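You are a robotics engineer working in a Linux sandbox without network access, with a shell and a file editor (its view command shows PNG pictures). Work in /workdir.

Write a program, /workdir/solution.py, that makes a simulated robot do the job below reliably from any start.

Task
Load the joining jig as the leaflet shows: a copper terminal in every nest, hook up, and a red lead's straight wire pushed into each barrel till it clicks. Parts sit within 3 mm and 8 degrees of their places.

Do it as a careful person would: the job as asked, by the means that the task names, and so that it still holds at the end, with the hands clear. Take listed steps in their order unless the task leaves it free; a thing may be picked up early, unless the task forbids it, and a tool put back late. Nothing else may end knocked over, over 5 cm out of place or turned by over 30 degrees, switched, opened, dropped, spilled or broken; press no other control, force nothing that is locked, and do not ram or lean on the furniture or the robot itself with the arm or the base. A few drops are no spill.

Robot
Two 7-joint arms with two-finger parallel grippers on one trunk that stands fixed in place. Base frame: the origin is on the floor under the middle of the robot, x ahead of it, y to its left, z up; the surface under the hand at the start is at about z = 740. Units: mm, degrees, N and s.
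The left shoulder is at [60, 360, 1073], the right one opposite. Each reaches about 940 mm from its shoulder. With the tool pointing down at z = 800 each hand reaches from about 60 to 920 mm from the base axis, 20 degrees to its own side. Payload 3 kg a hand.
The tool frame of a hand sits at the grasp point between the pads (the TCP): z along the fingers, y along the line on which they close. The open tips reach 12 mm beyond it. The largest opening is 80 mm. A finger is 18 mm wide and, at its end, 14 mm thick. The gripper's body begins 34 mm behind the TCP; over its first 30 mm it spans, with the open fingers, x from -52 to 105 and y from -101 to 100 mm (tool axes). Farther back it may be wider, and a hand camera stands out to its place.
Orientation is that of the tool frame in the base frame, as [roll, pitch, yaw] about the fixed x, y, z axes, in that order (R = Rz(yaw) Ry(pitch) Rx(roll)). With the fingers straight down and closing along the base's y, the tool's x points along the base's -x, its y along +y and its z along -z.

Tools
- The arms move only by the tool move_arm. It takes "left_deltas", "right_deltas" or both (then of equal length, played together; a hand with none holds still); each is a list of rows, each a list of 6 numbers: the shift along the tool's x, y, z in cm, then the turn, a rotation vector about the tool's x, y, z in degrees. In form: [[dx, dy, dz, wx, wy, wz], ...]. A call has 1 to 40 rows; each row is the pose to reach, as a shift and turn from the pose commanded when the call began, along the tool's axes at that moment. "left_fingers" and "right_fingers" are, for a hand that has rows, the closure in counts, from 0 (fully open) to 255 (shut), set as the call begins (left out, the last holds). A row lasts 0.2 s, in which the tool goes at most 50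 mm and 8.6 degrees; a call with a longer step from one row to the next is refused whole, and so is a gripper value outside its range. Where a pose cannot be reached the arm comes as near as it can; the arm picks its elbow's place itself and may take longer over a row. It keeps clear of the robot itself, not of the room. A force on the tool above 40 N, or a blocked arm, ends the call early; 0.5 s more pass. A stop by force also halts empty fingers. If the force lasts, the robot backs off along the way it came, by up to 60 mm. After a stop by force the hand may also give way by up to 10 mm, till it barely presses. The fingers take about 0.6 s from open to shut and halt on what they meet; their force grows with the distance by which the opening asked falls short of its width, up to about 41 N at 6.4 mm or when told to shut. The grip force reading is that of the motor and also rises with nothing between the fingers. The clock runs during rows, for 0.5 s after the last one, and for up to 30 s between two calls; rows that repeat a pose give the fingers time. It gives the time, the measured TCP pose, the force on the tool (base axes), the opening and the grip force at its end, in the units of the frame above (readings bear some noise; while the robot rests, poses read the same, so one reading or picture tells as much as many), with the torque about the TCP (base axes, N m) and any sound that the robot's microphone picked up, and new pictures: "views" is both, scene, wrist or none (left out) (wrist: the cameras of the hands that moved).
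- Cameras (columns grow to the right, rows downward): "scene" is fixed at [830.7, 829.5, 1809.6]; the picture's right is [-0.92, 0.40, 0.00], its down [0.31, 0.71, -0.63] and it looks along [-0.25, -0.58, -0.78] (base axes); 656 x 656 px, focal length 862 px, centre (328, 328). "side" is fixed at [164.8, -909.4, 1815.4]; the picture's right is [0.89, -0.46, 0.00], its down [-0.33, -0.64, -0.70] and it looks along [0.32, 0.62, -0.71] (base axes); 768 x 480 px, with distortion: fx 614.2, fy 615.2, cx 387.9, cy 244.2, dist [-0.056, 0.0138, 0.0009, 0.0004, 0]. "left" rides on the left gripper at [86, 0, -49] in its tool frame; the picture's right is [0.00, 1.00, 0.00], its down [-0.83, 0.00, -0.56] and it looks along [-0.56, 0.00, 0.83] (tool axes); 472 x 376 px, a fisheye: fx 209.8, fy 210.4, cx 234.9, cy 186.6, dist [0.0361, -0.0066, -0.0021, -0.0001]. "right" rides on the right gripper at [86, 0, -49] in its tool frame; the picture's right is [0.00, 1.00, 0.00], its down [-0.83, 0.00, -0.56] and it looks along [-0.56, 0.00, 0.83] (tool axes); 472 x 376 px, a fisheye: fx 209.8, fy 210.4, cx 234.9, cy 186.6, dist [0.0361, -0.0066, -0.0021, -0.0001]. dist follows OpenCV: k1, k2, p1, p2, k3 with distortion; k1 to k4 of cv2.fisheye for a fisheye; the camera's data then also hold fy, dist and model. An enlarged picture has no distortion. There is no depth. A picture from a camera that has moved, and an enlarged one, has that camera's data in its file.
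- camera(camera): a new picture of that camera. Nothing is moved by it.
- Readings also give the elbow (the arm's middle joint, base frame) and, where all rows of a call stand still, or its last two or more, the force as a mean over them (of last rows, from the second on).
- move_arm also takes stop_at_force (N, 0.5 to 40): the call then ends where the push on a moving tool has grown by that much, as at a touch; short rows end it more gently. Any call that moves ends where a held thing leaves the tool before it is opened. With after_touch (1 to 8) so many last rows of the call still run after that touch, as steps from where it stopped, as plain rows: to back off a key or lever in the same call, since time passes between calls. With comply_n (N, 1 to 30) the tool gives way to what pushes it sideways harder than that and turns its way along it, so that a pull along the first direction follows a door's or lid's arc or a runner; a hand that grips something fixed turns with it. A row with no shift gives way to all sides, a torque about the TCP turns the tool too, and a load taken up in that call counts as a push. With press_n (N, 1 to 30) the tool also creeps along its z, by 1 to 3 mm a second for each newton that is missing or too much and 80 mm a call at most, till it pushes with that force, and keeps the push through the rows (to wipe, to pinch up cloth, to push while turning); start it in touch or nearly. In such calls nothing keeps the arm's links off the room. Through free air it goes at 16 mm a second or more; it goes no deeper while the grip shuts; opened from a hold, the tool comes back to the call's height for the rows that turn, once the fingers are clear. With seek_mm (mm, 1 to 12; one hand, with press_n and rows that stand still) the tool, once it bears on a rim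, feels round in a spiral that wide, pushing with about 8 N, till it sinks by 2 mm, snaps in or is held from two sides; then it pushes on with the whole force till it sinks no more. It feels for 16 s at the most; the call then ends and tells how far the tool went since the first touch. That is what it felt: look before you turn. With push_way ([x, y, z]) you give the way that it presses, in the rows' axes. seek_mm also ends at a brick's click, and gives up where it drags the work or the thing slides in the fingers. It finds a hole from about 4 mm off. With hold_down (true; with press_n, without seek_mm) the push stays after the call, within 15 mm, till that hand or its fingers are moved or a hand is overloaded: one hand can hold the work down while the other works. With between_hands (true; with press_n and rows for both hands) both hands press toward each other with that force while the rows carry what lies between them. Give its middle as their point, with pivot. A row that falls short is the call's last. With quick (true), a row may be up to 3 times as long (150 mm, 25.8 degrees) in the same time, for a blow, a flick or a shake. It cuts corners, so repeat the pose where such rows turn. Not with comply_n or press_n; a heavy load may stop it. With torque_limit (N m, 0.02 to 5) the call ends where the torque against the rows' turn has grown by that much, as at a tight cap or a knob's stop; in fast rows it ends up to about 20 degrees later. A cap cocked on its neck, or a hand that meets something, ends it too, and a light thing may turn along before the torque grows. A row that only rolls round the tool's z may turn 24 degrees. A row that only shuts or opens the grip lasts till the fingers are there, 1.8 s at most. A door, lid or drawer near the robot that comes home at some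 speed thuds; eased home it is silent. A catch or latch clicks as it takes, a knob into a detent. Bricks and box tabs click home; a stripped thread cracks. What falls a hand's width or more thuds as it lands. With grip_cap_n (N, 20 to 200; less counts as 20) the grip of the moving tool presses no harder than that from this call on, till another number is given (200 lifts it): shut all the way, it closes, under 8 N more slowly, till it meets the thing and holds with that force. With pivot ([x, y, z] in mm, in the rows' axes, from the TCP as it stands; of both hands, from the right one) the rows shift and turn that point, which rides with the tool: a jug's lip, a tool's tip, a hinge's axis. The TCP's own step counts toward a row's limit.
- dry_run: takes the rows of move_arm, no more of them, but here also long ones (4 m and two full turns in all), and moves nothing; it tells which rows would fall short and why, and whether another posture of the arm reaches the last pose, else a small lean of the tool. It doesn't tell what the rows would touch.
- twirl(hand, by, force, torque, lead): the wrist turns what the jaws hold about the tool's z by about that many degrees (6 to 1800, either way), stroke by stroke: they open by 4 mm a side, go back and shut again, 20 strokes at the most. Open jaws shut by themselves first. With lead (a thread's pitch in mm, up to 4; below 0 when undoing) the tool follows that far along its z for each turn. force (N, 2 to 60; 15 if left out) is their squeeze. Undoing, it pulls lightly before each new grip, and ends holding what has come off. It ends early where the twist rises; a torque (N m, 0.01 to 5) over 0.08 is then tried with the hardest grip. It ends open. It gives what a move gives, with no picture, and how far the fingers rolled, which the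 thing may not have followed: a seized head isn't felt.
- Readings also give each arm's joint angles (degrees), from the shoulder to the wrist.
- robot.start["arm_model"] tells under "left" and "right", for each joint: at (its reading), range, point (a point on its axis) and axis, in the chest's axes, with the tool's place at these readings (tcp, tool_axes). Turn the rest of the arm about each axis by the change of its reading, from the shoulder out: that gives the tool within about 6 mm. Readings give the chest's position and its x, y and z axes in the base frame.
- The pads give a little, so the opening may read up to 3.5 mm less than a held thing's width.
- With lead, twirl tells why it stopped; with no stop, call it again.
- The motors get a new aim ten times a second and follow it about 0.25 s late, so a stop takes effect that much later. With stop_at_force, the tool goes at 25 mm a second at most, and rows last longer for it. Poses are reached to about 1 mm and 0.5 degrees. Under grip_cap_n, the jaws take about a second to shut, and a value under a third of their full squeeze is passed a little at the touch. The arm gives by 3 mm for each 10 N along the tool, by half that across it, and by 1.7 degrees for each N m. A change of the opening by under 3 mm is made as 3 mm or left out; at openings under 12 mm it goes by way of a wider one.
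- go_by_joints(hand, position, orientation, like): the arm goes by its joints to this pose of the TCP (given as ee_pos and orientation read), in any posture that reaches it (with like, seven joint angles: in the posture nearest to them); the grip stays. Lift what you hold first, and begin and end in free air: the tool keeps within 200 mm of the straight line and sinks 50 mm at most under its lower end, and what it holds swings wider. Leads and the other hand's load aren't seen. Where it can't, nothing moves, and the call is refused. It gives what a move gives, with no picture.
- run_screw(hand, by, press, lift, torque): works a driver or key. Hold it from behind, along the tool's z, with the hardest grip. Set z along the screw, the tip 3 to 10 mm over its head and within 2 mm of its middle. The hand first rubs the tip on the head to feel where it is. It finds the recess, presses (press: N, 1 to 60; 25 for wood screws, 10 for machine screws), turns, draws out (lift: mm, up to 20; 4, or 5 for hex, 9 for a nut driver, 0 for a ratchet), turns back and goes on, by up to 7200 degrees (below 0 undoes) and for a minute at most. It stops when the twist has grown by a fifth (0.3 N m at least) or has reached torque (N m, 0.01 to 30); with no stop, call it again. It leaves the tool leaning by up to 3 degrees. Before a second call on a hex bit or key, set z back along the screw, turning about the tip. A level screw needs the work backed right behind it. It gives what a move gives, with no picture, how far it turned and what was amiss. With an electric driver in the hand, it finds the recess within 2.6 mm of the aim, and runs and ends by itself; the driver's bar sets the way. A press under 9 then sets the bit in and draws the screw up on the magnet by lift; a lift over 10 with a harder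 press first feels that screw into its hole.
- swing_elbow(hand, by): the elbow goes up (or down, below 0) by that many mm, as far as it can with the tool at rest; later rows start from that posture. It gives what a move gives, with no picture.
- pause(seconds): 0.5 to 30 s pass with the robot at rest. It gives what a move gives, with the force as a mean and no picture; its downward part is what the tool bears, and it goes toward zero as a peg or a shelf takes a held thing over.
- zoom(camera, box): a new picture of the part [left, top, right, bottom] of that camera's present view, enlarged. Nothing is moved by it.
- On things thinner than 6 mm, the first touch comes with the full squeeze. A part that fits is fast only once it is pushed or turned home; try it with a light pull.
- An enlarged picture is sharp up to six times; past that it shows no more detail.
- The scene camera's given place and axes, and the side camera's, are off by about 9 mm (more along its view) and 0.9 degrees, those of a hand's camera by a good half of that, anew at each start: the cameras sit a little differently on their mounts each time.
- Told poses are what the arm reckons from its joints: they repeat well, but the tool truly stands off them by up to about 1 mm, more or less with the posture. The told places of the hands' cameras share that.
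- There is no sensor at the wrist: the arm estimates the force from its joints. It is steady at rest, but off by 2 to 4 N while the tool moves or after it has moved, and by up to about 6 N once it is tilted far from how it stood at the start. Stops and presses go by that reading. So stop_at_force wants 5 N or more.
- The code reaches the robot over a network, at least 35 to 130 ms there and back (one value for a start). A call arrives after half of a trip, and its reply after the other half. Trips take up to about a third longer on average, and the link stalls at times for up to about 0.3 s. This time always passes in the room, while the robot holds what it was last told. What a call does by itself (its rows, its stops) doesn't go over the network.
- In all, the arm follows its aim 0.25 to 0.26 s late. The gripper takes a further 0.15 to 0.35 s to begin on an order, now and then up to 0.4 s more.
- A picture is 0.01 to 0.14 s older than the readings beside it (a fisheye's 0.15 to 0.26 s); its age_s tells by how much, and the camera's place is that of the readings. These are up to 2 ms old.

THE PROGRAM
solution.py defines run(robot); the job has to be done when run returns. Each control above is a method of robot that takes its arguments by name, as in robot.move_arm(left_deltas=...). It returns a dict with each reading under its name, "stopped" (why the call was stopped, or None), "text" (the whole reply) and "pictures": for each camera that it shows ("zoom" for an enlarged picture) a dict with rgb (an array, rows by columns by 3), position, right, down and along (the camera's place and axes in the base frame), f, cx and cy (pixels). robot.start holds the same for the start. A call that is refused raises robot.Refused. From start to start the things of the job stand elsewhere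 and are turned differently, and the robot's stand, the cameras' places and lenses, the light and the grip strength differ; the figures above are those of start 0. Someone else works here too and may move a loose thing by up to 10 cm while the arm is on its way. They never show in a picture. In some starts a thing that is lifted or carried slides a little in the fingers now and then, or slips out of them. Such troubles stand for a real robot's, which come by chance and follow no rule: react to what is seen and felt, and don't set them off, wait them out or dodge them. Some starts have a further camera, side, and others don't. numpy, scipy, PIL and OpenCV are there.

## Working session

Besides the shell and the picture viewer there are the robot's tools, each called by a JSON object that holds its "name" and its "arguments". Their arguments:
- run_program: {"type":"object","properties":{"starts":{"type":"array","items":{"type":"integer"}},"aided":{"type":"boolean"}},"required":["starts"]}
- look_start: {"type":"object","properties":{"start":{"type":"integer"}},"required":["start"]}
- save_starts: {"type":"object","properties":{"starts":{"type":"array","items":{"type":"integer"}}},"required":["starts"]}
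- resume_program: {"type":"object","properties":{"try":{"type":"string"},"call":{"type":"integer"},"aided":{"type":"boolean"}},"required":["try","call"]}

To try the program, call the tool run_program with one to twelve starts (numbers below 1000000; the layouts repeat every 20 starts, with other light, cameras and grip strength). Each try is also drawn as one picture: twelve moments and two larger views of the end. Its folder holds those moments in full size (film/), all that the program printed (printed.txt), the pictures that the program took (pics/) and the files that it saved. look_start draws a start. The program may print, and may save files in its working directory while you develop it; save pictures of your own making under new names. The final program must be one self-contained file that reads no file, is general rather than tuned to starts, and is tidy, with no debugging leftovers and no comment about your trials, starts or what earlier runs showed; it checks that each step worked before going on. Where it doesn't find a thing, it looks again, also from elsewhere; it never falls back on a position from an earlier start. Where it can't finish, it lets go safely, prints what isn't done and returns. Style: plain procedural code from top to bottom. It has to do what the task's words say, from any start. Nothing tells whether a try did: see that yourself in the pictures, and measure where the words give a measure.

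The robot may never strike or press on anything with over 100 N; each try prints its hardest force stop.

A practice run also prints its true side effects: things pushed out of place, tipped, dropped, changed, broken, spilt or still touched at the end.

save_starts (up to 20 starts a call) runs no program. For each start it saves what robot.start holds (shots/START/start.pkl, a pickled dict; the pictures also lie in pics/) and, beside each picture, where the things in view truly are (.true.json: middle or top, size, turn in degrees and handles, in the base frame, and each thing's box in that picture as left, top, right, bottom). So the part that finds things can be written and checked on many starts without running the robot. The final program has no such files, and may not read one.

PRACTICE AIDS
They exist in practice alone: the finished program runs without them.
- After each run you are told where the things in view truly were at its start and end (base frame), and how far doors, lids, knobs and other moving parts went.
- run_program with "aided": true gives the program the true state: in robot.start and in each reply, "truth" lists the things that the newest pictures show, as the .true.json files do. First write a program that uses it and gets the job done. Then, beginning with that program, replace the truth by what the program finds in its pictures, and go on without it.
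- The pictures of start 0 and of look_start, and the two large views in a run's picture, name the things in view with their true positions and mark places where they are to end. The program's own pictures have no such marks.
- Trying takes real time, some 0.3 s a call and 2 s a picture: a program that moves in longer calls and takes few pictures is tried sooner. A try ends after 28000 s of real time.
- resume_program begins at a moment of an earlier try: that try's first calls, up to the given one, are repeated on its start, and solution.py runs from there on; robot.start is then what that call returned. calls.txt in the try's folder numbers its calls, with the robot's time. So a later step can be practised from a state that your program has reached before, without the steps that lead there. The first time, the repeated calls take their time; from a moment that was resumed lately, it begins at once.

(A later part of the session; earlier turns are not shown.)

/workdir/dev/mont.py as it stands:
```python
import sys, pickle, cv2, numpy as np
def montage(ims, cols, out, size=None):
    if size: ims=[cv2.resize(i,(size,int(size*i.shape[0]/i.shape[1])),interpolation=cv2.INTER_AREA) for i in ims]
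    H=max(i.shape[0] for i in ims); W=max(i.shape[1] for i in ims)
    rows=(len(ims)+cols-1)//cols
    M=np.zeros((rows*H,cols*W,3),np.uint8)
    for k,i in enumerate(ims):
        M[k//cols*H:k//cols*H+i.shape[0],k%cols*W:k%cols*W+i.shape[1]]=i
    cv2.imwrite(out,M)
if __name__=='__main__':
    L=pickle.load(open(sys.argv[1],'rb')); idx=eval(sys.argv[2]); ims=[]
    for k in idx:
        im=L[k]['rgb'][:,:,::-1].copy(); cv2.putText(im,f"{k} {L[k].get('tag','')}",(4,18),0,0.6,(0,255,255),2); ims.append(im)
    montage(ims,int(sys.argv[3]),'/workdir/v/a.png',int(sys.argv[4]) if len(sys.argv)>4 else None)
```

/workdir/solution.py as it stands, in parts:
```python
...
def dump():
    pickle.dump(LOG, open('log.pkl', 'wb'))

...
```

View /workdir/v/a.png

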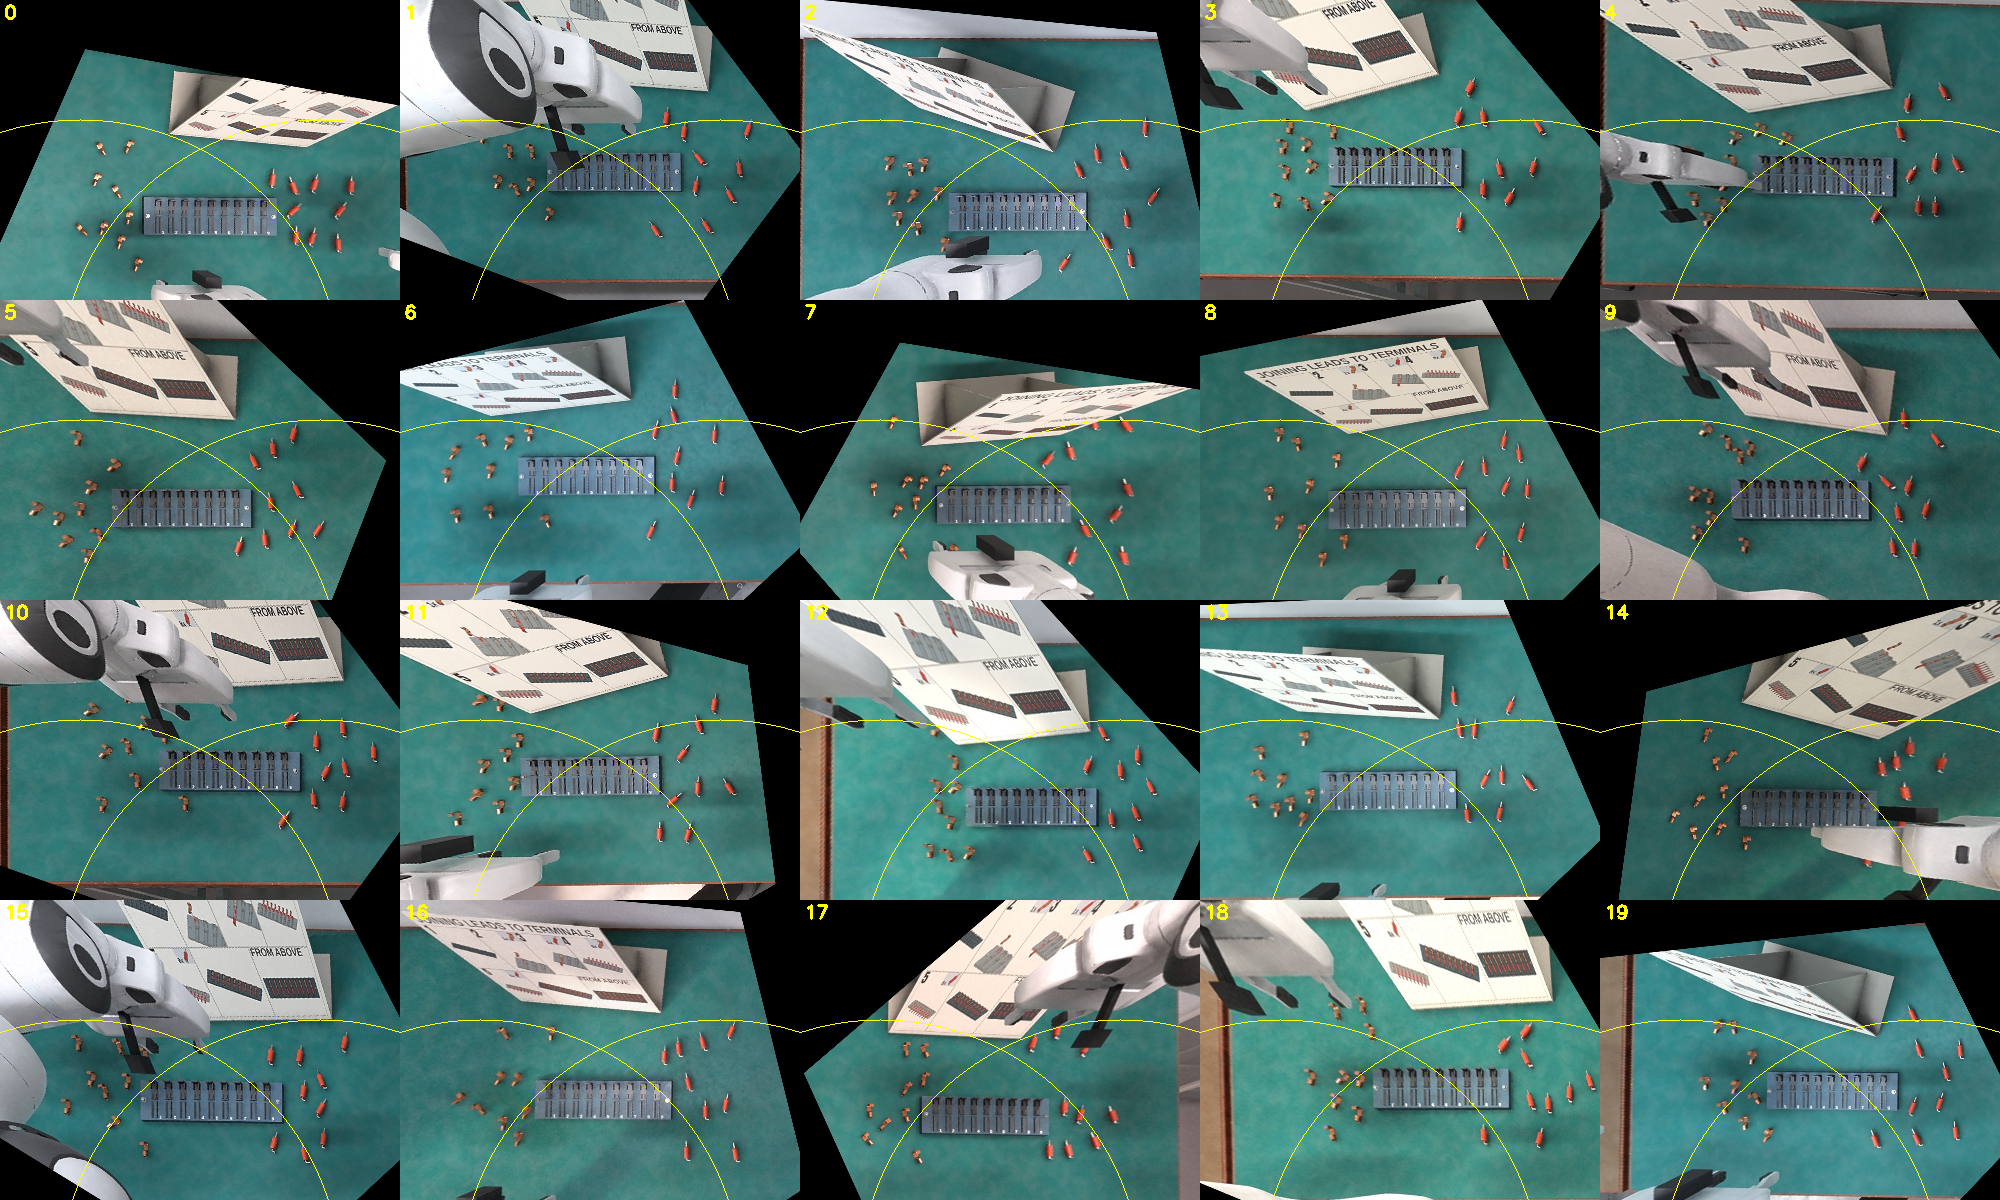

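View /workdir/runs/002_start0/leaflet.png

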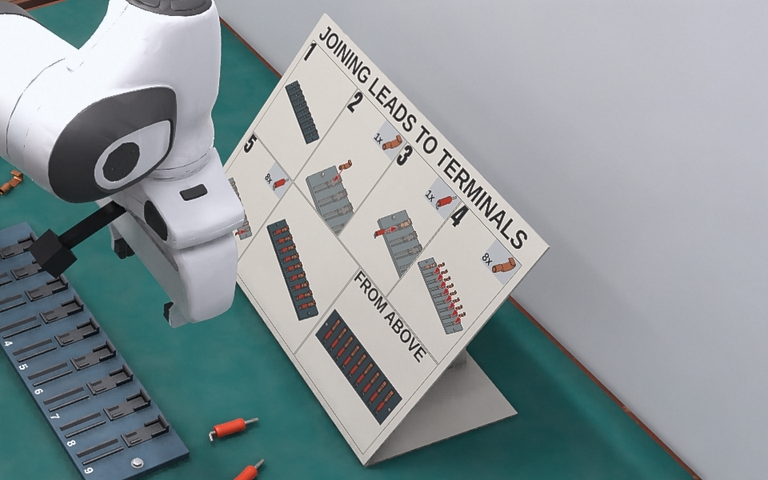

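```bash
mkdir -p /workdir/src && cd /workdir && cat > src/10_shapes.py <<'EOF'
"""Load the joining jig: a copper terminal in every nest and a red lead clicked into each barrel.

Lengths are in mm, angles in degrees, forces in N, and poses are 4 x 4 matrices in the base frame.
A hand's frame sits at its TCP with x ahead (away from its camera) and z up the fingers.
The jig's frame sits in the middle of its plate's top, with x from the rails to the nests.
A part's frame lies on its long axis, with x as it will point in the jig.
A shape is a list of convex pieces, each given by its corners.
"""
import math
from itertools import product
from types import SimpleNamespace

import cv2
import numpy as np
from numpy.linalg import inv, norm
from scipy.optimize import least_squares
from scipy.spatial.transform import Rotation


class Trouble(Exception):
    """A step did not work out and the situation has to be looked at again."""


# ---------------------------------------------------------------- poses

def pose(x=0.0, y=0.0, z=0.0, yaw=0.0, pitch=0.0, roll=0.0):
    cy, sy, cp, sp, cr, sr = (f(math.radians(a)) for a in (yaw, pitch, roll) for f in (math.cos, math.sin))
    return np.array([[cy * cp, cy * sp * sr - sy * cr, cy * sp * cr + sy * sr, x],
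                     [sy * cp, sy * sp * sr + cy * cr, sy * sp * cr - cy * sr, y],
                     [-sp, cp * sr, cp * cr, z],
                     [0.0, 0.0, 0.0, 1.0]])


def numbers(T):
    """The x, y, z, yaw, pitch and roll of a pose."""
    angles = (math.atan2(T[1, 0], T[0, 0]), math.atan2(-T[2, 0], math.hypot(T[2, 1], T[2, 2])),
              math.atan2(T[2, 1], T[2, 2]))
    return np.array([*T[:3, 3], *map(math.degrees, angles)])


def apply(T, points):
    return np.asarray(points, float) @ T[:3, :3].T + T[:3, 3]


def raised(T, height):
    return pose(z=height) @ T


def levelled(T):
    return pose(*numbers(T)[:4])


def difference(A, B):
    """The distance and the angle between two poses."""
    cosine = (np.trace(A[:3, :3].T @ B[:3, :3]) - 1) / 2
    return norm(A[:3, 3] - B[:3, 3]), math.degrees(math.acos(np.clip(cosine, -1, 1)))


def wrapped(angle, middle=0.0):
    return (angle - middle + 180) % 360 - 180 + middle


# ---------------------------------------------------------------- shapes

def block(xs, ys, zs):
    return np.array(list(product(xs, ys, zs)), float)


def prism_x(xs, section):
    return np.array([(x, y, z) for x in xs for y, z in section], float)


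def prism_y(ys, section):
    return np.array([(x, y, z) for y in ys for x, z in section], float)


def turned(profile, sides=20):
    """A body of revolution about x, from (x, radius) pairs."""
    around = (np.arange(sides) + 0.5) * 2 * np.pi / sides
    return np.array([(x, r * math.cos(a), r * math.sin(a)) for x, r in profile for a in around])


def terminal_shape():
    barrel = turned([(-20.4, 4.7), (-20.1, 5.0), (-6.8, 5.0)])
    neck = np.vstack([turned([(-6.8, 4.9)], 8), block([0.6], (-6, 6), (-5, -3.5))])
    plates = [block((0.6, 13.4), (-6, 6), (-5, -3.5)), block((8.4, 13.4), (-6, 6), (7.5, 9))]
    arc = np.radians(np.linspace(-90, 90, 7))
    hook = [prism_y((-6, 6), [(13.4 + r * math.cos(a), 2 + r * math.sin(a)) for r in (7, 5.5) for a in arc[k:k + 2]])
            for k in range(6)]
    return [barrel, neck] + plates + hook


def sleeve_shape():
    end = [(16.14, 5.43), (14.24, 6.4), (11.58, 6.43), (6.84, 6.13)]
    return [turned(end), turned([(-x, r) for x, r in end]), turned([(-6.84, 6.13), (6.84, 6.13)])]


def wire_shape():
    """The straight wire ahead of the sleeve and the bent tail behind it."""
    bend = pose(-20.16, -2.85)
    rings = [turned([(-16.1, 1.95)], 12)]
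    rings += [apply(bend @ pose(yaw=angle) @ pose(-run, 2.85), turned([(0, 1.95)], 12))
              for angle, run in ((0, 0), (26, 0), (52, 0), (78, 0), (78, 7.64))]
    return [turned([(16.1, 1.95), (32.14, 1.95), (33.34, 0.64)], 12)] + [np.vstack(rings[k:k + 2]) for k in range(5)]


def station_shape():
    """The rails, the lip, the floor, the cradle and the walls of one station."""
    pieces = [prism_y((-9, 9), [(1.5, 0), (1.5, 3.68), (3.74, 3.68), (4.59, 1.47), (4.59, 0)]),
              block((2, 49.5), (-8.96, 8.96), (0, 1.47)),
              prism_y((-9, 9), [(46.28, 0), (46.28, 10), (47.8, 11.6), (49.98, 11.6), (49.98, 0)])]
    for s in (1, -1):
        pieces += [prism_x((-51.08, -4.05), [(s * 3.19, 0), (s * 6.17, 3.01), (s * 8.24, 3.01), (s * 8.24, 0)]),
                   prism_x((5.9, 17.97), [(s * 2.6, 1.47), (s * 4.88, 3.83), (s * 6.93, 3.83), (s * 6.93, 1.47)]),
                   prism_x((29.93, 48), [(s * 6.41, 1.47), (s * 7.57, 6.53), (s * 9.06, 6.53), (s * 9.06, 1.47)])]
    return pieces


def hand_shape(opening):
    """The two fingers and the body of a gripper."""
    section = [(0, -TIP), (14, -TIP), (26, 15), (26, 34), (0, 34)]
    fingers = [prism_x((-9, 9), [(s * (opening / 2 + y), z) for y, z in section]) for s in (1, -1)]
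    return fingers + [block((-27, 27), (-101, 101), (34, 60))]


def grid(xs, ys, zs, spacing):
    """Points on the faces of a box."""
    axes = [np.linspace(a, b, int((b - a) / spacing) + 2) for a, b in (xs, ys, zs)]
    points = np.array(list(product(*axes)))
    return points[((points == points[0]) | (points == points[-1])).any(axis=1)]


TIP = 12.4
TABLE_HEIGHT = 740.0
PLATE_HALF = (56.6, 201.4)
PLATE_THICKNESS = 10.0
STATIONS = [160.0 - 40.0 * k for k in range(9)]
EASEL_HALF_WIDTH, EASEL_HEIGHT, EASEL_DEPTH = 212.0, 260.0, 154.0

PLATE = [block((-PLATE_HALF[0], PLATE_HALF[0]), (y, y + PLATE_HALF[1] / 5), (-PLATE_THICKNESS, 0))
         for y in np.arange(-5, 5) * PLATE_HALF[1] / 5]
FITTINGS = [piece + (0, y, 0) for y in STATIONS for piece in station_shape()]
EASEL = [prism_y((y, y + EASEL_HALF_WIDTH / 2), [(t * EASEL_DEPTH, t * EASEL_HEIGHT) for t in (k / 4, (k + 1) / 4)])
         for y in np.arange(-2, 2) * EASEL_HALF_WIDTH / 2 for k in range(4)]

FINGER_POINTS = np.vstack([grid((-9, 9), (0, 14.5), (-TIP, 0), 4), grid((-9, 9), (0, 20), (0, 10), 6),
                           grid((-10, 10), (0, 27), (10, 34), 8)])
BODY_POINTS = np.vstack([grid((-31, 31), (-105, 105), (30, 100), 9), grid((28, 57), (-22, 22), (41, 100), 9),
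                         grid((-113, -70), (-20, 20), (31, 75), 8), grid((-60, 60), (-60, 60), (100, 300), 25)])

# For each kind of part: its coloured body, its bare wires, its seat in a station, and the (pitch, roll)
# in which it can lie on a flat top.
TERMINAL = SimpleNamespace(name='terminal', body=terminal_shape(), wires=[], seat=pose(25.4, 0, 6.47),
                           rests=[(0, 0), (-2.7, 90), (-2.7, -90), (-7.9, 180)])
LEAD = SimpleNamespace(name='lead', body=sleeve_shape(), wires=wire_shape(), seat=pose(-16.15, 0, 6.45),
                       rests=[(0, 0)])
KINDS = (TERMINAL, LEAD)


def corners(kind, T):
    return apply(T, np.vstack(kind.body + kind.wires))


def resting(kind, T, floor):
    """The pose moved up or down till the part's lowest corner is at the height of the floor."""
    return raised(T, floor - corners(kind, T)[:, 2].min())


def seat(jig, kind, station):
    return jig @ pose(y=STATIONS[station]) @ kind.seat

EOF
cat > src/20_motion.py <<'EOF'

# ---------------------------------------------------------------- room and reach

HANDS = ('left', 'right')
SIDE = {'left': 1, 'right': -1}
OTHER = {'left': 'right', 'right': 'left'}
TOOL = np.diag([-1.0, 1.0, -1.0, 1.0])
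MAP_CORNER, MAP_SIZE = np.array([150.0, -850.0]), (1100, 1700)
WRIST_REACH = 712.0
PART_HEIGHT = 15.0


def paint(heights, points, margin=0):
    """Raise the height map to the top of these points, over their footprint."""
    cells = np.round(points[:, :2] - MAP_CORNER).astype(np.int32)
    low = np.maximum(cells.min(axis=0) - margin, 0)
    high = np.maximum(cells.max(axis=0) + margin + 1, 0)
    window = heights[low[0]:high[0], low[1]:high[1]]
    if window.size:
        footprint = np.zeros(window.shape, np.uint8)
        hull = cv2.convexHull((cells - low)[:, ::-1].copy())
        cv2.fillConvexPoly(footprint, hull, 1)
        footprint = cv2.dilate(footprint, np.ones((2 * margin + 1, 2 * margin + 1), np.uint8))
        window[footprint > 0] = np.maximum(window[footprint > 0], points[:, 2].max())


def fixed_heights(S):
    """The height map of the table, the jig's plate and the easel, with a margin round the easel."""
    heights = np.full(MAP_SIZE, S.table, np.float32)
    if S.jig is not None:
        paint(heights, apply(S.jig, np.vstack(PLATE)), 1)
    if S.easel is not None:
        x, y = np.ogrid[:MAP_SIZE[0], :MAP_SIZE[1]]
        ahead, aside = (row[0] * (x + MAP_CORNER[0]) + row[1] * (y + MAP_CORNER[1]) + row[3] for row in inv(S.easel)[:2])
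        slope = np.clip((ahead + 4) / EASEL_DEPTH, 0, 1) * EASEL_HEIGHT
        heights = np.maximum(heights, S.table + slope * (abs(aside) < EASEL_HALF_WIDTH + 10)).astype(np.float32)
    return heights


def seated_parts(S):
    return [(kind, seat(S.jig, kind, station)) for kind in KINDS for station in S.loaded[kind.name]]


def height_map(S, without=None, fittings=True):
    heights = S.heights.copy()
    if fittings and S.jig is not None:
        for piece in FITTINGS:
            paint(heights, apply(S.jig, piece))
    for kind, T in seated_parts(S) + [(part.kind, part.pose) for part in S.loose if part is not without]:
        for piece in [np.vstack(kind.body)] + kind.wires:
            paint(heights, apply(T, piece), 2)
    return heights


def hand_points(opening):
    finger = FINGER_POINTS + (0, opening / 2, 0)
    return np.vstack([finger, finger * (1, -1, 1), BODY_POINTS])


def clearance(heights, points, T):
    """How far the points, carried by the pose, are above what is under them."""
    world = apply(T, points)
    cells = np.clip(np.round(world[:, :2] - MAP_CORNER).astype(int), 0, np.array(MAP_SIZE) - 1)
    return (world[:, 2] - heights[cells[:, 0], cells[:, 1]]).min()


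def arm_numbers(S, hand, T):
    """The numbers of a hand's pose, with its yaw on the branch that the wrist can turn to, and the wrist's turn."""
    values = numbers(T)
    ray = T[:3, 3] - S.shoulder[hand]
    middle = math.degrees(math.atan2(ray[1], ray[0])) - 45 * SIDE[hand]
    values[3] = wrapped(values[3], middle)
    return values, values[3] - middle


def spare_reach(S, hand, T):
    """How much farther the arm could stretch at this pose; below zero where it is out of reach."""
    ray = T[:3, 3] + 207 * T[:3, 2] - S.shoulder[hand]
    along = ray @ T[:3, 2]
    across = math.sqrt(max(ray @ ray - along ** 2, 0))
    if abs(arm_numbers(S, hand, T)[1]) > 150 or T[0, 3] < 300 or across < 300:
        return -100.0
    return WRIST_REACH - math.hypot(across - 88, along)


# ---------------------------------------------------------------- moving

def told(S, hand):
    roll, pitch, yaw = S.reply[hand + '_orientation']
    return pose(*S.reply[hand + '_ee_pos'], yaw, pitch, roll) @ TOOL


def width(S, hand):
    return S.reply[hand + '_width']


def force(S, hand):
    return np.array(S.reply[hand + '_ft_force'], float)


def waypoints(S, hand, start, goal, step):
    a, b = arm_numbers(S, hand, start)[0], arm_numbers(S, hand, goal)[0]
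    count = math.ceil(max(norm(b[:3] - a[:3]) / step, norm(b[3:] - a[3:]) / 7, 1))
    return [pose(*(a + (b - a) * k / count)) for k in range(1, count + 1)]


def move(S, hand, goals, step=45.0, opening=None, **options):
    """Lead the hand straight from goal to goal, with a short rest at each. False if the robot stopped it."""
    path = []
    for goal in goals:
        path += waypoints(S, hand, path[-1] if path else S.aim[hand], goal, step) + [goal]
    path = path or [S.aim[hand]]
    if opening is not None:
        options[hand + '_fingers'] = int(np.clip(round(255 * (1 - opening / 80)), 0, 255))
    for first in range(0, len(path), 24):
        batch = path[first:first + 24]
        shifts = [TOOL @ inv(S.aim[hand]) @ T @ TOOL for T in batch]
        rows = [[*map(float, D[:3, 3] / 10), *map(float, Rotation.from_matrix(D[:3, :3]).as_rotvec(degrees=True))]
                for D in shifts]
        S.reply = S.robot.move_arm(**{hand + '_deltas': rows}, **options)
        S.clicked = S.clicked or any(word in str(S.reply.get('heard', '')) for word in ('snap', 'click'))
        S.aim[hand] = told(S, hand) if S.reply['stopped'] else batch[-1]
        dev_move(S, hand, batch, options)  #DEV
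        if S.held and width(S, hand) < S.held.width - 4 and opening is None:
            S.held = None
            raise Trouble('the part slipped out of the fingers')
        if S.reply['stopped']:
            return False
    return True


def settle(S, hand, goal):
    """After a move through free air: take out what is left between the hand and its goal."""
    for _ in range(2):
        distance, angle = difference(told(S, hand), goal)
        if distance < 0.9 and angle < 0.5:
            return
        S.aim[hand] = told(S, hand)
        move(S, hand, [goal])
    distance, angle = difference(told(S, hand), goal)
    if distance > 2.5 or angle > 2:
        S.aim[hand] = told(S, hand)
        raise Trouble(f'the {hand} arm did not reach its goal')


def route(S, hand, start, goal, heights, points):
    """Up, across and down from start to goal, as low as clears everything on the way."""
    level = max(T[2, 3] + 9 - clearance(heights, points, T) for T in [start] + waypoints(S, hand, start, goal, 10))
    rise, fall = level - start[2, 3], level - goal[2, 3]
    return [raised(start, rise)] * int(rise > 0) + [raised(goal, fall)] * int(fall > 0) + [goal]


def travel(S, hand, goal, opening=None, via=()):
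    """Bring the hand to a pose in free air, once the other hand is out of the way."""
    if S.working == OTHER[hand]:
        park(S, OTHER[hand])
    S.working = hand
    heights = np.maximum(height_map(S), S.table + PART_HEIGHT)
    points = hand_points(max(width(S, hand), opening or 0))
    if S.held:
        points = np.vstack([points, corners(S.held.kind, S.held.pose)])
    goals = [S.aim[hand]]
    for stop in [*via, goal]:
        goals += route(S, hand, goals[-1], stop, heights, points)
    if not move(S, hand, goals[1:], opening=opening) and norm(force(S, hand)) > 15:
        raise Trouble(f'the {hand} hand met something on its way')
    settle(S, hand, goal)


def park(S, hand):
    S.working = hand
    travel(S, hand, pose(380, 480 * SIDE[hand], S.table + 260))
    S.working = None

EOF
cat > src/30_vision.py <<'EOF'

# ---------------------------------------------------------------- pictures

WARM = -0.13


def camera_pose(picture):
    T = np.eye(4)
    axes = np.array([picture['right'], picture['down'], picture['along']], float).T
    T[:3, :3], T[:3, 3] = Rotation.from_matrix(axes).as_matrix(), picture['position']
    return T


def make_view(S, hand, picture):
    """A picture with its camera and its colour maps.

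    'cool' is high on the table, lower on the jig's plate, zero on grey and below zero on copper and red.
    'dull' is the same with bright things counted lower, which shows bare wire on any ground.
    """
    red, green, blue = cv2.split(cv2.GaussianBlur(picture['rgb'].astype(np.float32), (0, 0), 0.8))
    cyan = (green + blue) / 2
    cool = (cyan - red) / (cyan + red + 10)
    yellowish = cv2.GaussianBlur(green - blue - 0.2 * (red - blue), (0, 0), 1.0) > 0
    return SimpleNamespace(
        hand=hand, grip=told(S, hand), opening=width(S, hand), told=camera_pose(picture),
        eye=camera_pose(picture) @ S.mount[hand], f=picture['f'], size=cool.shape,
        centre=np.array([picture['cx'], picture['cy']]) - 0.5, cool=cool, dull=cool - 0.2 * np.log(cyan + red + 20),
        colour={TERMINAL.name: (cool < WARM) & yellowish, LEAD.name: (cool < WARM) & ~yellowish})


def zoom(S, hand, middle, half):
    """An enlarged, undistorted picture of a square in the hand camera's view."""
    size = np.array(S.lens[hand]['rgb'].shape[1::-1])
    half = min(half, size.min() / 2)
    middle = np.clip(middle, half, size - half)
    box = [float(v) for v in (*(middle - half), *(middle + half))]
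    picture = S.robot.zoom(camera=hand, box=box)['pictures']['zoom']
    dev_picture(S, hand, picture)  #DEV
    return make_view(S, hand, picture)


def look_wide(S, hand):
    lens = S.lens[hand]
    return zoom(S, hand, np.array([lens['cx'], lens['cy'] - 0.12 * lens['f']]), 0.66 * lens['f'])


def look_at(S, hand, point, radius):
    lens = S.lens[hand]
    ray = apply(inv(told(S, hand) @ S.bracket[hand] @ S.mount[hand]), point)
    off_axis = max(math.hypot(ray[0], ray[1]), 1e-6)
    angle = math.atan2(off_axis, ray[2])
    bent = angle * (1 + sum(k * angle ** (2 * n + 2) for n, k in enumerate(lens['dist'])))
    middle = np.array([lens['cx'], lens['cy']]) + lens['f'] * bent * ray[:2] / off_axis
    return zoom(S, hand, middle, lens['f'] * math.atan(radius / norm(ray)))


def viewpoint(S, hand, point, yaw, distance, pitch=0.0):
    """The pose of the hand from which its camera has the point in the middle of its view."""
    T = pose(yaw=yaw, pitch=pitch)
    T[:3, 3] = point - apply(T @ S.bracket[hand], (0, 0, distance))
    return T


def project(view, points):
    """The pixels and the depths of points of the base frame."""
    local = (points - view.eye[:3, 3]) @ view.eye[:3, :3]
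    return view.centre + view.f * local[..., :2] / np.maximum(local[..., 2:], 1.0), local[..., 2]


def on_plane(view, pixel, height):
    ray = view.eye[:3, :3] @ np.append((pixel - view.centre) / view.f, 1.0)
    return view.eye[:3, 3] + ray * (height - view.eye[2, 3]) / min(ray[2], -1e-3)


def pixels_per_mm(view, point):
    return view.f / max(project(view, point)[1], 20.0)


def hulls(view, shape, T):
    """For each piece in view, the corners on its outline and their pixels, in order."""
    found = []
    for piece in shape:
        pixels, depths = project(view, apply(T, piece))
        if depths.min() > 8 and (pixels.max(axis=0) > 0).all() and (pixels.min(axis=0) < view.size[::-1]).all():
            order = cv2.convexHull(pixels.astype(np.float32), returnPoints=False)[:, 0]
            found.append((piece[order], pixels[order]))
    return found


def filled(view, polygons):
    mask = np.zeros(view.size, np.uint8)
    for _, pixels in polygons:
        cv2.fillConvexPoly(mask, np.round(pixels * 16).astype(np.int32), 1, shift=4)
    return mask > 0


def silhouette(view, shape, T):
    return filled(view, hulls(view, shape, T))


def grown(mask, radius):
    size = 2 * max(int(round(radius)), 1) + 1
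    return cv2.dilate(mask.astype(np.uint8), cv2.getStructuringElement(cv2.MORPH_ELLIPSE, (size, size))) > 0


def hand_mask(view):
    return grown(silhouette(view, hand_shape(view.opening), view.grip), view.f / 130)


def parts_mask(view, parts, margin):
    mask = np.zeros(view.size, bool)
    for kind, T in parts:
        shown = silhouette(view, kind.body + kind.wires, T)
        if shown.any():
            mask |= grown(shown, 1 + margin * pixels_per_mm(view, T[:3, 3]))
    return mask


def held_parts(S, view):
    return [(S.held.kind, view.grip @ S.held.pose)] if S.held else []


# ---------------------------------------------------------------- fitting shapes to pictures

def outline(view, shape, T, hidden):
    """Points along the visible outline of a shape: where they are, their pixels and the outward normals."""
    polygons = hulls(view, shape, T)
    if not polygons:
        return np.zeros((0, 3)), np.zeros((0, 2)), np.zeros((0, 2))
    a, pa = (np.vstack([polygon[k] for polygon in polygons]) for k in (0, 1))
    b, pb = (np.vstack([np.roll(polygon[k], -1, axis=0) for polygon in polygons]) for k in (0, 1))
    lengths = np.maximum(norm(pb - pa, axis=1), 1e-6)
    ends = np.cumsum(np.minimum(lengths, 1000))
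    marks = np.arange(1.0, ends[-1], 3.0)
    edge = np.searchsorted(ends, marks)
    back = (ends[edge] - marks) / np.minimum(lengths[edge], 1000)
    points = apply(T, b[edge] + (a - b)[edge] * back[:, None])
    normals = ((pb - pa) / lengths[:, None])[edge][:, ::-1] * (1, -1)
    pixels = project(view, points)[0]
    keep = ((pixels > 5) & (pixels < np.array(view.size[::-1]) - 6)).all(axis=1)
    points, pixels, normals = points[keep], pixels[keep], normals[keep]
    column, row = np.round(pixels + 2 * normals).astype(int).T
    keep = ~(filled(view, polygons) | hidden)[row, column]
    return points[keep], pixels[keep], normals[keep]


def find_edges(image, pixels, normals, reach):
    """How far along each normal the image steps up, and by how much."""
    offsets = np.arange(-math.ceil(reach) - 2.0, math.ceil(reach) + 2.1, 0.5)
    profile = 0
    for aside in (-1.5, 0, 1.5):
        probes = (pixels + aside * normals[:, ::-1] * (-1, 1))[:, None] + normals[:, None] * offsets[:, None]
        profile += cv2.remap(image, probes.astype(np.float32), None, cv2.INTER_LINEAR, borderMode=cv2.BORDER_REPLICATE)
    steps, offsets = (profile[:, 6:] - profile[:, :-6]) / 3, offsets[3:-3]
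    before, here, after = steps[:, :-2], steps[:, 1:-1], steps[:, 2:]
    nearness = np.exp(-0.5 * (offsets[1:-1] / (0.7 * reach)) ** 2)
    merit = np.maximum(here, 0) * (here >= before) * (here >= after) * nearness
    best = np.arange(len(pixels)), merit.argmax(axis=1)
    curve = np.minimum(before[best] - 2 * here[best] + after[best], -1e-6)
    offset = offsets[1:-1][best[1]] + np.clip(0.25 * (before[best] - after[best]) / curve, -0.5, 0.5)
    return offset, here[best] * (merit[best] > 0)


def fit(sights, layers, start, frame, slack, reaches):
    """Move a thing from its start pose till its outline lies on the edges in the pictures.

    sights: (view, mask of what is hidden) pairs. layers: (shape, name of the map, contrast expected), the
    nearer first. slack: how far the thing may be off along and about the frame's axes. reaches: how far
    edges are sought in each round. Gives the pose, its covariance and the share of the outline that was found.
    """
    stiffness = np.diag(1 / np.square(slack))
    shift, T = np.zeros(6), start
    for reach in reaches:
        normal_matrix, pull = stiffness.copy(), -stiffness @ shift
        local, found, sought = inv(frame @ pose(*shift)), 0, 0
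        for view, hidden in sights:
            for shape, channel, contrast in layers:
                points, pixels, normals = outline(view, shape, T, hidden)
                if len(layers) > 1:
                    hidden = hidden | grown(silhouette(view, shape, T), 2)
                if len(points) == 0:
                    continue
                scale = view.f / project(view, points)[1]
                offset, step = find_edges(getattr(view, channel), pixels, normals, max(reach * np.median(scale), 2.0))
                miss = offset / scale
                noise = 0.15 + 0.4 / scale
                trust = np.clip(2 * step / contrast - 0.5, 0, 1)
                weight = trust / (1 + (miss / np.maximum(0.6 * reach, 1.5 * noise)) ** 2) ** 2 / noise ** 2 / (1 + scale)
                outward = np.c_[normals, -((pixels - view.centre) * normals).sum(axis=1) / view.f]
                outward = outward @ (local @ view.eye)[:3, :3].T
                jacobian = np.c_[outward, np.radians(np.cross(apply(local, points), outward))[:, ::-1]]
                normal_matrix += jacobian.T @ (jacobian * weight[:, None])
                pull += jacobian.T @ (weight * miss)
                found += (trust * (abs(miss) < 0.25 + 2 * noise)).sum()
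                sought += len(points)
        shift = shift + np.linalg.solve(normal_matrix, pull)
        T = frame @ pose(*shift) @ inv(frame) @ start
    dev_fit(sights, layers, T, found / max(sought, 20))  #DEV
    return SimpleNamespace(pose=T, shift=shift, covariance=inv(normal_matrix), support=found / max(sought, 20))


def layers_of(kind):
    return [(kind.body, 'cool', 0.15), (kind.wires, 'dull', 0.12)] if kind.wires else [(kind.body, 'cool', 0.15)]


JIG_LAYERS = [(FITTINGS, 'cool', 0.06), (PLATE, 'cool', 0.08)]


def fit_jig(S, view, start, spot, slack, reaches, layers=JIG_LAYERS):
    """Fit the jig, turning about a spot given in its own frame, with all known parts masked out."""
    parts = seated_parts(S) + held_parts(S, view) + [(part.kind, part.pose) for part in S.loose]
    hidden = hand_mask(view) | parts_mask(view, parts, 1.2) | grown(view.cool < WARM, 2)
    return fit([(view, hidden)], layers, start, start @ pose(*spot), slack, reaches)

EOF
cat > src/40_setup.py <<'EOF'

# ---------------------------------------------------------------- finding the jig and the easel

PLAN_STEP = 2.0


def plan_view(view, height):
    """The picture laid flat on a level plane: 1 where it is not the table's green, -1 where it is, 0 if unseen."""
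    x, y = np.meshgrid(*(corner + np.arange(0, size, PLAN_STEP) for corner, size in zip(MAP_CORNER, MAP_SIZE)),
                       indexing='ij')
    pixels, depths = project(view, np.stack([x, y, np.full(x.shape, height)], axis=-1))
    seen = ~hand_mask(view)
    green = np.median(view.cool[seen & (view.cool > 0.18)])
    foreign = np.clip((0.68 * green - view.cool) / (0.15 * green), -1, 1) * seen
    return cv2.remap(foreign.astype(np.float32), pixels.astype(np.float32), None, cv2.INTER_LINEAR) * (depths > 50)


def find_patch(plan, inner, outer, height):
    """The pose at which a rectangle is not green and the rest of a larger one is, and a score up to 1."""
    x, y = np.meshgrid(*2 * [np.arange(-130, 131) * PLAN_STEP], indexing='ij')
    best = (-1.0, None)
    for yaw in np.arange(-30, 30.1, 1.5):
        ahead, aside = (row[0] * x + row[1] * y for row in pose(yaw=-yaw)[:2])
        inside, around = ((ahead > near) & (ahead < far) & (abs(aside) < half) for near, far, half in (inner, outer))
        around &= ~inside
        kernel = (inside / inside.sum() - around / around.sum()) / 2
        score = cv2.filter2D(plan, -1, kernel.astype(np.float32), borderType=cv2.BORDER_CONSTANT)
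        cell = np.unravel_index(score.argmax(), score.shape)
        if score[cell] > best[0]:
            best = (score[cell], pose(*(MAP_CORNER + PLAN_STEP * np.array(cell)), height, yaw))
    return best


def find_jig(S, view):
    depth, half = PLATE_HALF
    score, jig = find_patch(plan_view(view, S.table + 5), (-depth, depth, half), (-depth - 20, depth + 20, half + 20),
                            S.table + PLATE_THICKNESS)
    jig = fit_jig(S, view, jig, (0, 0, 0), (10, 10, 5, 3, 0.5, 0.5), (10, 7, 5, 3), JIG_LAYERS[1:]).pose
    found = fit_jig(S, view, jig, (0, 0, 0), (10, 10, 10, 3, 1, 1), (3, 3, 2, 2))
    dev_log('find_jig', round(score, 2), numbers(found.pose).round(1), round(found.support, 2))  #DEV
    return found if score > 0.55 and found.support > 0.3 else None


def find_easel(S, view):
    """The pose of the middle of the leaflet's lower edge, or None."""
    plan = plan_view(view, S.table)
    plan[:int((S.jig[0, 3] + PLATE_HALF[0] + 25 - MAP_CORNER[0]) / PLAN_STEP)] = 0
    score, easel = find_patch(plan, (0, 16, EASEL_HALF_WIDTH), (-14, 16, EASEL_HALF_WIDTH + 45), S.table)
    dev_log('find_easel', round(score, 2), numbers(easel).round(1))  #DEV
    return easel if score > 0.6 else None


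# ---------------------------------------------------------------- calibrating a hand's camera on the jig

def solve_mount(S, hand, sightings, touch):
    """Find how the camera truly sits on the hand, and where the jig is as this arm reckons."""
    jitter = np.diag(np.square([0.2, 0.2, 0.2, 0.04, 0.04, 0.04]))
    whiteners = [inv(np.linalg.cholesky(covariance + jitter)) for _, _, _, covariance in sightings]

    def misfit(values):
        mount, jig = pose(*values[:6]), pose(*values[6:])
        errors = [values[:6] / (6, 6, 6, 0.6, 0.6, 0.6), values[10:] / 0.1,
                  [(values[8] - TABLE_HEIGHT - PLATE_THICKNESS) / 4]]
        for (camera, spot, seen, _), whitener in zip(sightings, whiteners):
            errors.append(whitener @ numbers(inv(camera @ mount @ seen @ spot) @ jig @ spot))
        if touch is not None:
            errors.append([apply(inv(jig), touch)[2] / 0.1])
        return np.concatenate(errors)

    values = least_squares(misfit, np.r_[numbers(S.mount[hand]), numbers(S.jig)], loss='soft_l1', f_scale=2).x
    S.mount[hand], S.jig = pose(*values[:6]), pose(*values[6:])
    S.table = S.jig[2, 3] - PLATE_THICKNESS
    dev_log('mount', hand, values.round(2), 'misfit', np.abs(misfit(values)[9:]).max().round(1))  #DEV


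def touch_plate(S, hand, spot):
    """Set the shut fingertips lightly on the jig's plate and give the point that they touch."""
    top = levelled(S.jig @ pose(*spot, TIP))
    travel(S, hand, raised(top, 25), opening=1)
    move(S, hand, [raised(top, 8)], step=8, stop_at_force=10)
    idle = force(S, hand)[2]
    for height in np.arange(6, -9, -2.0):
        move(S, hand, [raised(top, height)])
        if told(S, hand)[2, 3] - S.aim[hand][2, 3] > 1 and force(S, hand)[2] - idle > 2.5:
            point = apply(told(S, hand), (0, 0, -TIP))
            move(S, hand, [raised(top, 25)])
            return point
    move(S, hand, [raised(top, 25)])
    raise Trouble("the jig's plate was not felt where it was seen")


def overview(S, hand, wanted):
    """Look over the whole table, from further places if need be, till wanted(view) finds something."""
    for x, y, yaw in ((450, 30, 0), (400, 160, -12), (400, -100, 12), (520, 60, 0)):
        travel(S, hand, pose(x, y * SIDE[hand], S.table + 360, yaw * SIDE[hand], -12), opening=80)
        view = look_wide(S, hand)
        found = wanted(S, view)
        if found is not None:
            return view, found
    return None, None


def calibrate(S, hand):
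    """Sight the jig from afar and from several sides nearby, and feel its height."""
    far_view, found = overview(S, hand, find_jig)
    if found is None:
        raise Trouble('the jig was not found')
    S.jig = found.pose
    sightings = [(far_view.told, pose(), inv(far_view.eye) @ found.pose, 4 * found.covariance)]
    solve_mount(S, hand, sightings, None)
    S.heights = fixed_heights(S)
    side = SIDE[hand]
    for y, yaw, distance, pitch in ((150, 0, 210, 0), (150, -75, 170, 0), (150, 60, 170, 0), (60, 0, 200, -20),
                                    (150, 0, 135, 0)):
        spot = (0, y * side, 0)
        goal = viewpoint(S, hand, apply(S.jig, spot), yaw * side, distance, pitch)
        if spare_reach(S, hand, goal) < 5:
            continue
        travel(S, hand, goal)
        view = look_at(S, hand, apply(S.jig, spot), 0.5 * distance)
        jig = fit_jig(S, view, S.jig, spot, (6, 6, 3, 1, 0.5, 0.5), (9, 6, 4, 2), JIG_LAYERS[1:]).pose
        found = fit_jig(S, view, jig, spot, (10, 10, 10, 3, 3, 3), (2.5, 1.5, 1, 0.6, 0.6))
        dev_log('sight', (numbers(inv(S.jig @ pose(*spot)) @ found.pose @ pose(*spot))).round(2), round(found.support, 2))  #DEV
        if found.support > 0.5:
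            sightings.append((view.told, pose(*spot), inv(view.eye) @ found.pose, found.covariance))
            solve_mount(S, hand, sightings, None)
    if len(sightings) < 4:
        raise Trouble(f"the {hand} hand's camera could not be calibrated on the jig")
    solve_mount(S, hand, sightings, touch_plate(S, hand, (-33, 187 * side)))
    S.jig_for[hand] = S.jig
    if S.easel is None:
        far_view.eye = far_view.told @ S.mount[hand]
        S.easel = find_easel(S, far_view)
    if S.easel is None:
        S.easel = overview(S, hand, find_easel)[1]
    S.heights = fixed_heights(S)


def begin(robot):
    """What the program knows and keeps track of."""
    S = SimpleNamespace(robot=robot, reply=robot.start, aim={}, lens={}, bracket={}, mount={}, shoulder={},
                        table=TABLE_HEIGHT, jig=None, jig_for={}, easel=None, working=None, held=None, clicked=False,
                        loose=[], loaded={kind.name: set() for kind in KINDS})
    for hand in HANDS:
        S.aim[hand] = told(S, hand)
        S.lens[hand] = robot.start['pictures'][hand]
        S.bracket[hand] = inv(S.aim[hand]) @ camera_pose(S.lens[hand])
        S.mount[hand] = pose()
        S.shoulder[hand] = np.add(robot.start['chest position'], robot.start['arm_model'][hand]['point'][0])
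    S.heights = fixed_heights(S)
    return S

EOF
cat > src/dev.py <<'EOF'

# ---- development aids
import pickle as _pickle, time as _time, copy as _copy
np.set_printoptions(suppress=True, linewidth=200)
DEV = SimpleNamespace(file=None, pics=[], n=0, calls=0, t0=_time.time(), fits=[], S=None)
def dev_log(*a, loud=False):
    if DEV.file is None: DEV.file = open('log.txt', 'w')
    print(*a, file=DEV.file, flush=True)
    if loud: print(*a)
def dev_move(S, hand, batch, options):
    DEV.calls += 1; DEV.S = S
    r = S.reply; e = numbers(inv(batch[-1]) @ told(S, hand))
    dev_log(f"  #{DEV.calls} t={r['clock']:.0f} {hand[0]} n={len(batch)} to", numbers(batch[-1]).round(1), 'err', e.round(1), 'F', r[hand + '_ft_force'], 'w', r[hand + '_width'], r[hand + '_grip_force'],
            {k: v for k, v in options.items()} or '', r['stopped'] or '', *[l for l in r['text'].split('\n') if not l.startswith(('left_', 'right_', 'chest', 'clock')) and l.strip()])
def dev_picture(S, hand, picture):
    DEV.calls += 1; DEV.n += 1
    st = {k: v for k, v in vars(S).items() if k not in ('robot', 'lens', 'heights', 'reply', 'loose', 'held')}
    st['reply'] = {k: v for k, v in S.reply.items() if k not in ('pictures', 'arm_model', 'truth')}
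    strip = lambda p: {k: (v.name if k == 'kind' else v) for k, v in vars(p).items()}
    st['loose'] = [strip(p) for p in S.loose]; st['held'] = strip(S.held) if S.held else None
    DEV.pics.append(_copy.deepcopy(dict(n=DEV.n, call=DEV.calls, hand=hand, state=st, picture={k: v for k, v in picture.items() if k != 'rgb'})))
    DEV.pics[-1]['fits'] = []
    dev_log(f'  #{DEV.calls} picture {DEV.n}')
def dev_fit(sights, layers, T, support):
    if DEV.pics:
        view, hidden = sights[-1]
        DEV.pics[-1]['fits'].append((np.vstack([outline(view, l[0], T, hidden)[1] for l in layers]).astype('f2'), support))
def dev_dump():
    _pickle.dump(DEV.pics, open('pics.pkl', 'wb'))
    dev_log('real time', round(_time.time() - DEV.t0), 'cpu', round(_time.process_time()), 'calls', DEV.calls, 'pictures', DEV.n, 'clock', DEV.S and DEV.S.reply['clock'], loud=True)
EOF
cat > dev/build.py <<'EOF'
import sys, glob, re
# build.py [final] [extra.py]
final = 'final' in sys.argv
extra = [a for a in sys.argv[1:] if a.endswith('.py')]
src = ''.join(open(f).read() for f in sorted(glob.glob('/workdir/src/[0-9]*.py')))
if final:
    src = ''.join(l for l in src.splitlines(True) if '#DEV' not in l).rstrip() + '\n'
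else:
    src += open('/workdir/src/dev.py').read()
    for e in extra: src += '\n' + open(e).read()
    src += '''
_run = run
def run(robot):
    try: _run(robot)
    finally: dev_dump()
'''
open('/workdir/solution.py', 'w').write(src)
compile(src, 'solution.py', 'exec'); print(len(src.splitlines()), 'lines')
EOF
cat > dev/t1.py <<'EOF'
def run(robot):
    S = begin(robot)
    park(S, 'right')
    for hand in HANDS:
        calibrate(S, hand)
        s = SIDE[hand]
        for x, y in ((480, 290), (680, 260)):
            travel(S, hand, pose(x, y * s, S.table + 240, 0, -5))
            look_wide(S, hand)
            look_at(S, hand, np.array([x + 100, y * s, 745]), 70)
        dev_log(hand, numbers(S.mount[hand]).round(2), numbers(S.jig).round(2), loud=True)
EOF
cat > dev/off.py <<'EOF'
"""offline helpers: load(run) -> pics; state(run,n) -> S, view; show(run, ns)"""
import sys, glob, pickle, os
sys.path.insert(0, '/workdir/dev')
from mont import montage
exec(''.join(open(f).read() for f in sorted(glob.glob('/workdir/src/[0-9]*.py'))) + open('/workdir/src/dev.py').read())
DEV.file = sys.stdout
def folder(run): return sorted(glob.glob(f'/workdir/runs/{int(run):03d}_*'))[0]
_cache = {}
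def load(run):
    if run not in _cache:
        _cache[run] = (pickle.load(open(folder(run) + '/pics.pkl', 'rb')), sorted(glob.glob(folder(run) + '/pics/*_zoom.png'), key=lambda f: int(os.path.basename(f).split('_')[0])))
    return _cache[run]
def rgb(run, n): return cv2.imread(load(run)[1][n - 1])[:, :, ::-1].copy()
def state(run, n):
    p = load(run)[0][n - 1]; S = SimpleNamespace(**_copy.deepcopy(p['state'])); K = {k.name: k for k in KINDS}
    mk = lambda d: SimpleNamespace(**{**d, 'kind': K[d['kind']]})
    S.loose = [mk(d) for d in S.loose]; S.held = mk(S.held) if S.held else None
    S.heights = fixed_heights(S)
    return S, make_view(S, p['hand'], {**p['picture'], 'rgb': rgb(run, n)})
def dots(im, px, col=(0, 255, 255)):
    for q in np.asarray(px, float):
        if np.isfinite(q).all() and abs(q).max() < 3000: cv2.circle(im, (int(round(q[0])), int(round(q[1]))), 0, col, -1)
def drawn(run, n, last=3):
    im = rgb(run, n)[:, :, ::-1].copy(); f = load(run)[0][n - 1]['fits'][-last:] if last else []
    for (px, s), col in zip(f[::-1], [(0, 255, 255), (255, 255, 0), (255, 0, 255)]): dots(im, px, col)
    cv2.putText(im, f'{run}:{n} ' + ' '.join(f'{s:.2f}' for _, s in f), (4, 16), 0, 0.5, (255, 255, 255), 1)
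    return im
if __name__ == '__main__':
    run = int(sys.argv[1]); ns = eval(sys.argv[2])
    montage([drawn(run, n, int(sys.argv[5]) if len(sys.argv) > 5 else 2) for n in ns], int(sys.argv[3]), '/workdir/v/a.png', int(sys.argv[4]) if len(sys.argv) > 4 and int(sys.argv[4]) else None)
EOF
python3 dev/build.py dev/t1.py && python3 -c "import solution"
```

```text
758 lines
```

{"name": "run_program", "arguments": {"starts": [0]}}

```text
start 0: the program crashed; ended at 23 s after 16 calls; force stops 0; side effects: none; picture: runs/008_start0/film.png
truly, at the start (base frame, mm): large copper terminal middle [430.0, 199.0, 747.0], turned -109.0 degrees; large copper terminal middle [498.0, 250.0, 747.0], turned -108.0 degrees; large copper terminal middle [534.0, 368.0, 747.0], turned -46.0 degrees; large copper terminal middle [572.0, 225.0, 747.0], turned -101.0 degrees; large copper terminal middle [539.0, 304.0, 747.0], turned -111.0 degrees; large copper terminal middle [649.0, 262.0, 747.0], turned -61.0 degrees; large copper terminal middle [787.0, 226.0, 747.0], turned -117.0 degrees; large copper terminal middle [780.0, 310.0, 747.0], turned -59.0 degrees; large copper terminal middle [686.0, 324.0, 747.0], turned -113.0 degrees; thick red lead middle [520.0, -284.0, 746.0], turned -94.0 degrees; thick red lead middle [517.0, -334.0, 746.0], turned -107.0 degrees; thick red lead middle [499.0, -412.0, 746.0], turned -88.0 degrees; thick red lead middle [693.0, -213.0, 746.0], turned -96.0 degrees; thick red lead middle [597.0, -277.0, 746.0], turned -137.0 degrees; thick red lead middle [599.0, -420.0, 746.0], turned -127.0 degrees; thick red lead middle [672.0, -276.0, 746.0], turned -70.0 degrees
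truly, at the end (base frame, mm): large copper terminal middle [430.0, 199.0, 747.0], turned -109.0 degrees; large copper terminal middle [498.0, 250.0, 747.0], turned -108.0 degrees; large copper terminal middle [534.0, 368.0, 747.0], turned -46.0 degrees; large copper terminal middle [572.0, 225.0, 747.0], turned -101.0 degrees; large copper terminal middle [539.0, 304.0, 747.0], turned -111.0 degrees; large copper terminal middle [649.0, 262.0, 747.0], turned -61.0 degrees; large copper terminal middle [787.0, 226.0, 747.0], turned -117.0 degrees; large copper terminal middle [780.0, 310.0, 747.0], turned -59.0 degrees; large copper terminal middle [686.0, 324.0, 747.0], turned -113.0 degrees; thick red lead middle [520.0, -284.0, 746.0], turned -94.0 degrees; thick red lead middle [517.0, -334.0, 746.0], turned -107.0 degrees; thick red lead middle [499.0, -412.0, 746.0], turned -88.0 degrees; thick red lead middle [693.0, -213.0, 746.0], turned -96.0 degrees; thick red lead middle [597.0, -277.0, 746.0], turned -137.0 degrees; thick red lead middle [599.0, -420.0, 746.0], turned -127.0 degrees; thick red lead middle [672.0, -276.0, 746.0], turned -70.0 degrees
real time 11 cpu 1 calls 16 pictures 6 clock 22.9
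Traceback (most recent call last):
  File "solution.py", line 757, in run
    try: _run(robot)
         ~~~~^^^^^^^
  File "solution.py", line 747, in run
    calibrate(S, hand)
    ~~~~~~~~~^^^^^^^^^
  File "solution.py", line 687, in calibrate
    raise Trouble(f"the {hand} hand's camera could not be calibrated on the jig")
<run_path>.Trouble: the left hand's camera could not be calibrated on the jig
```

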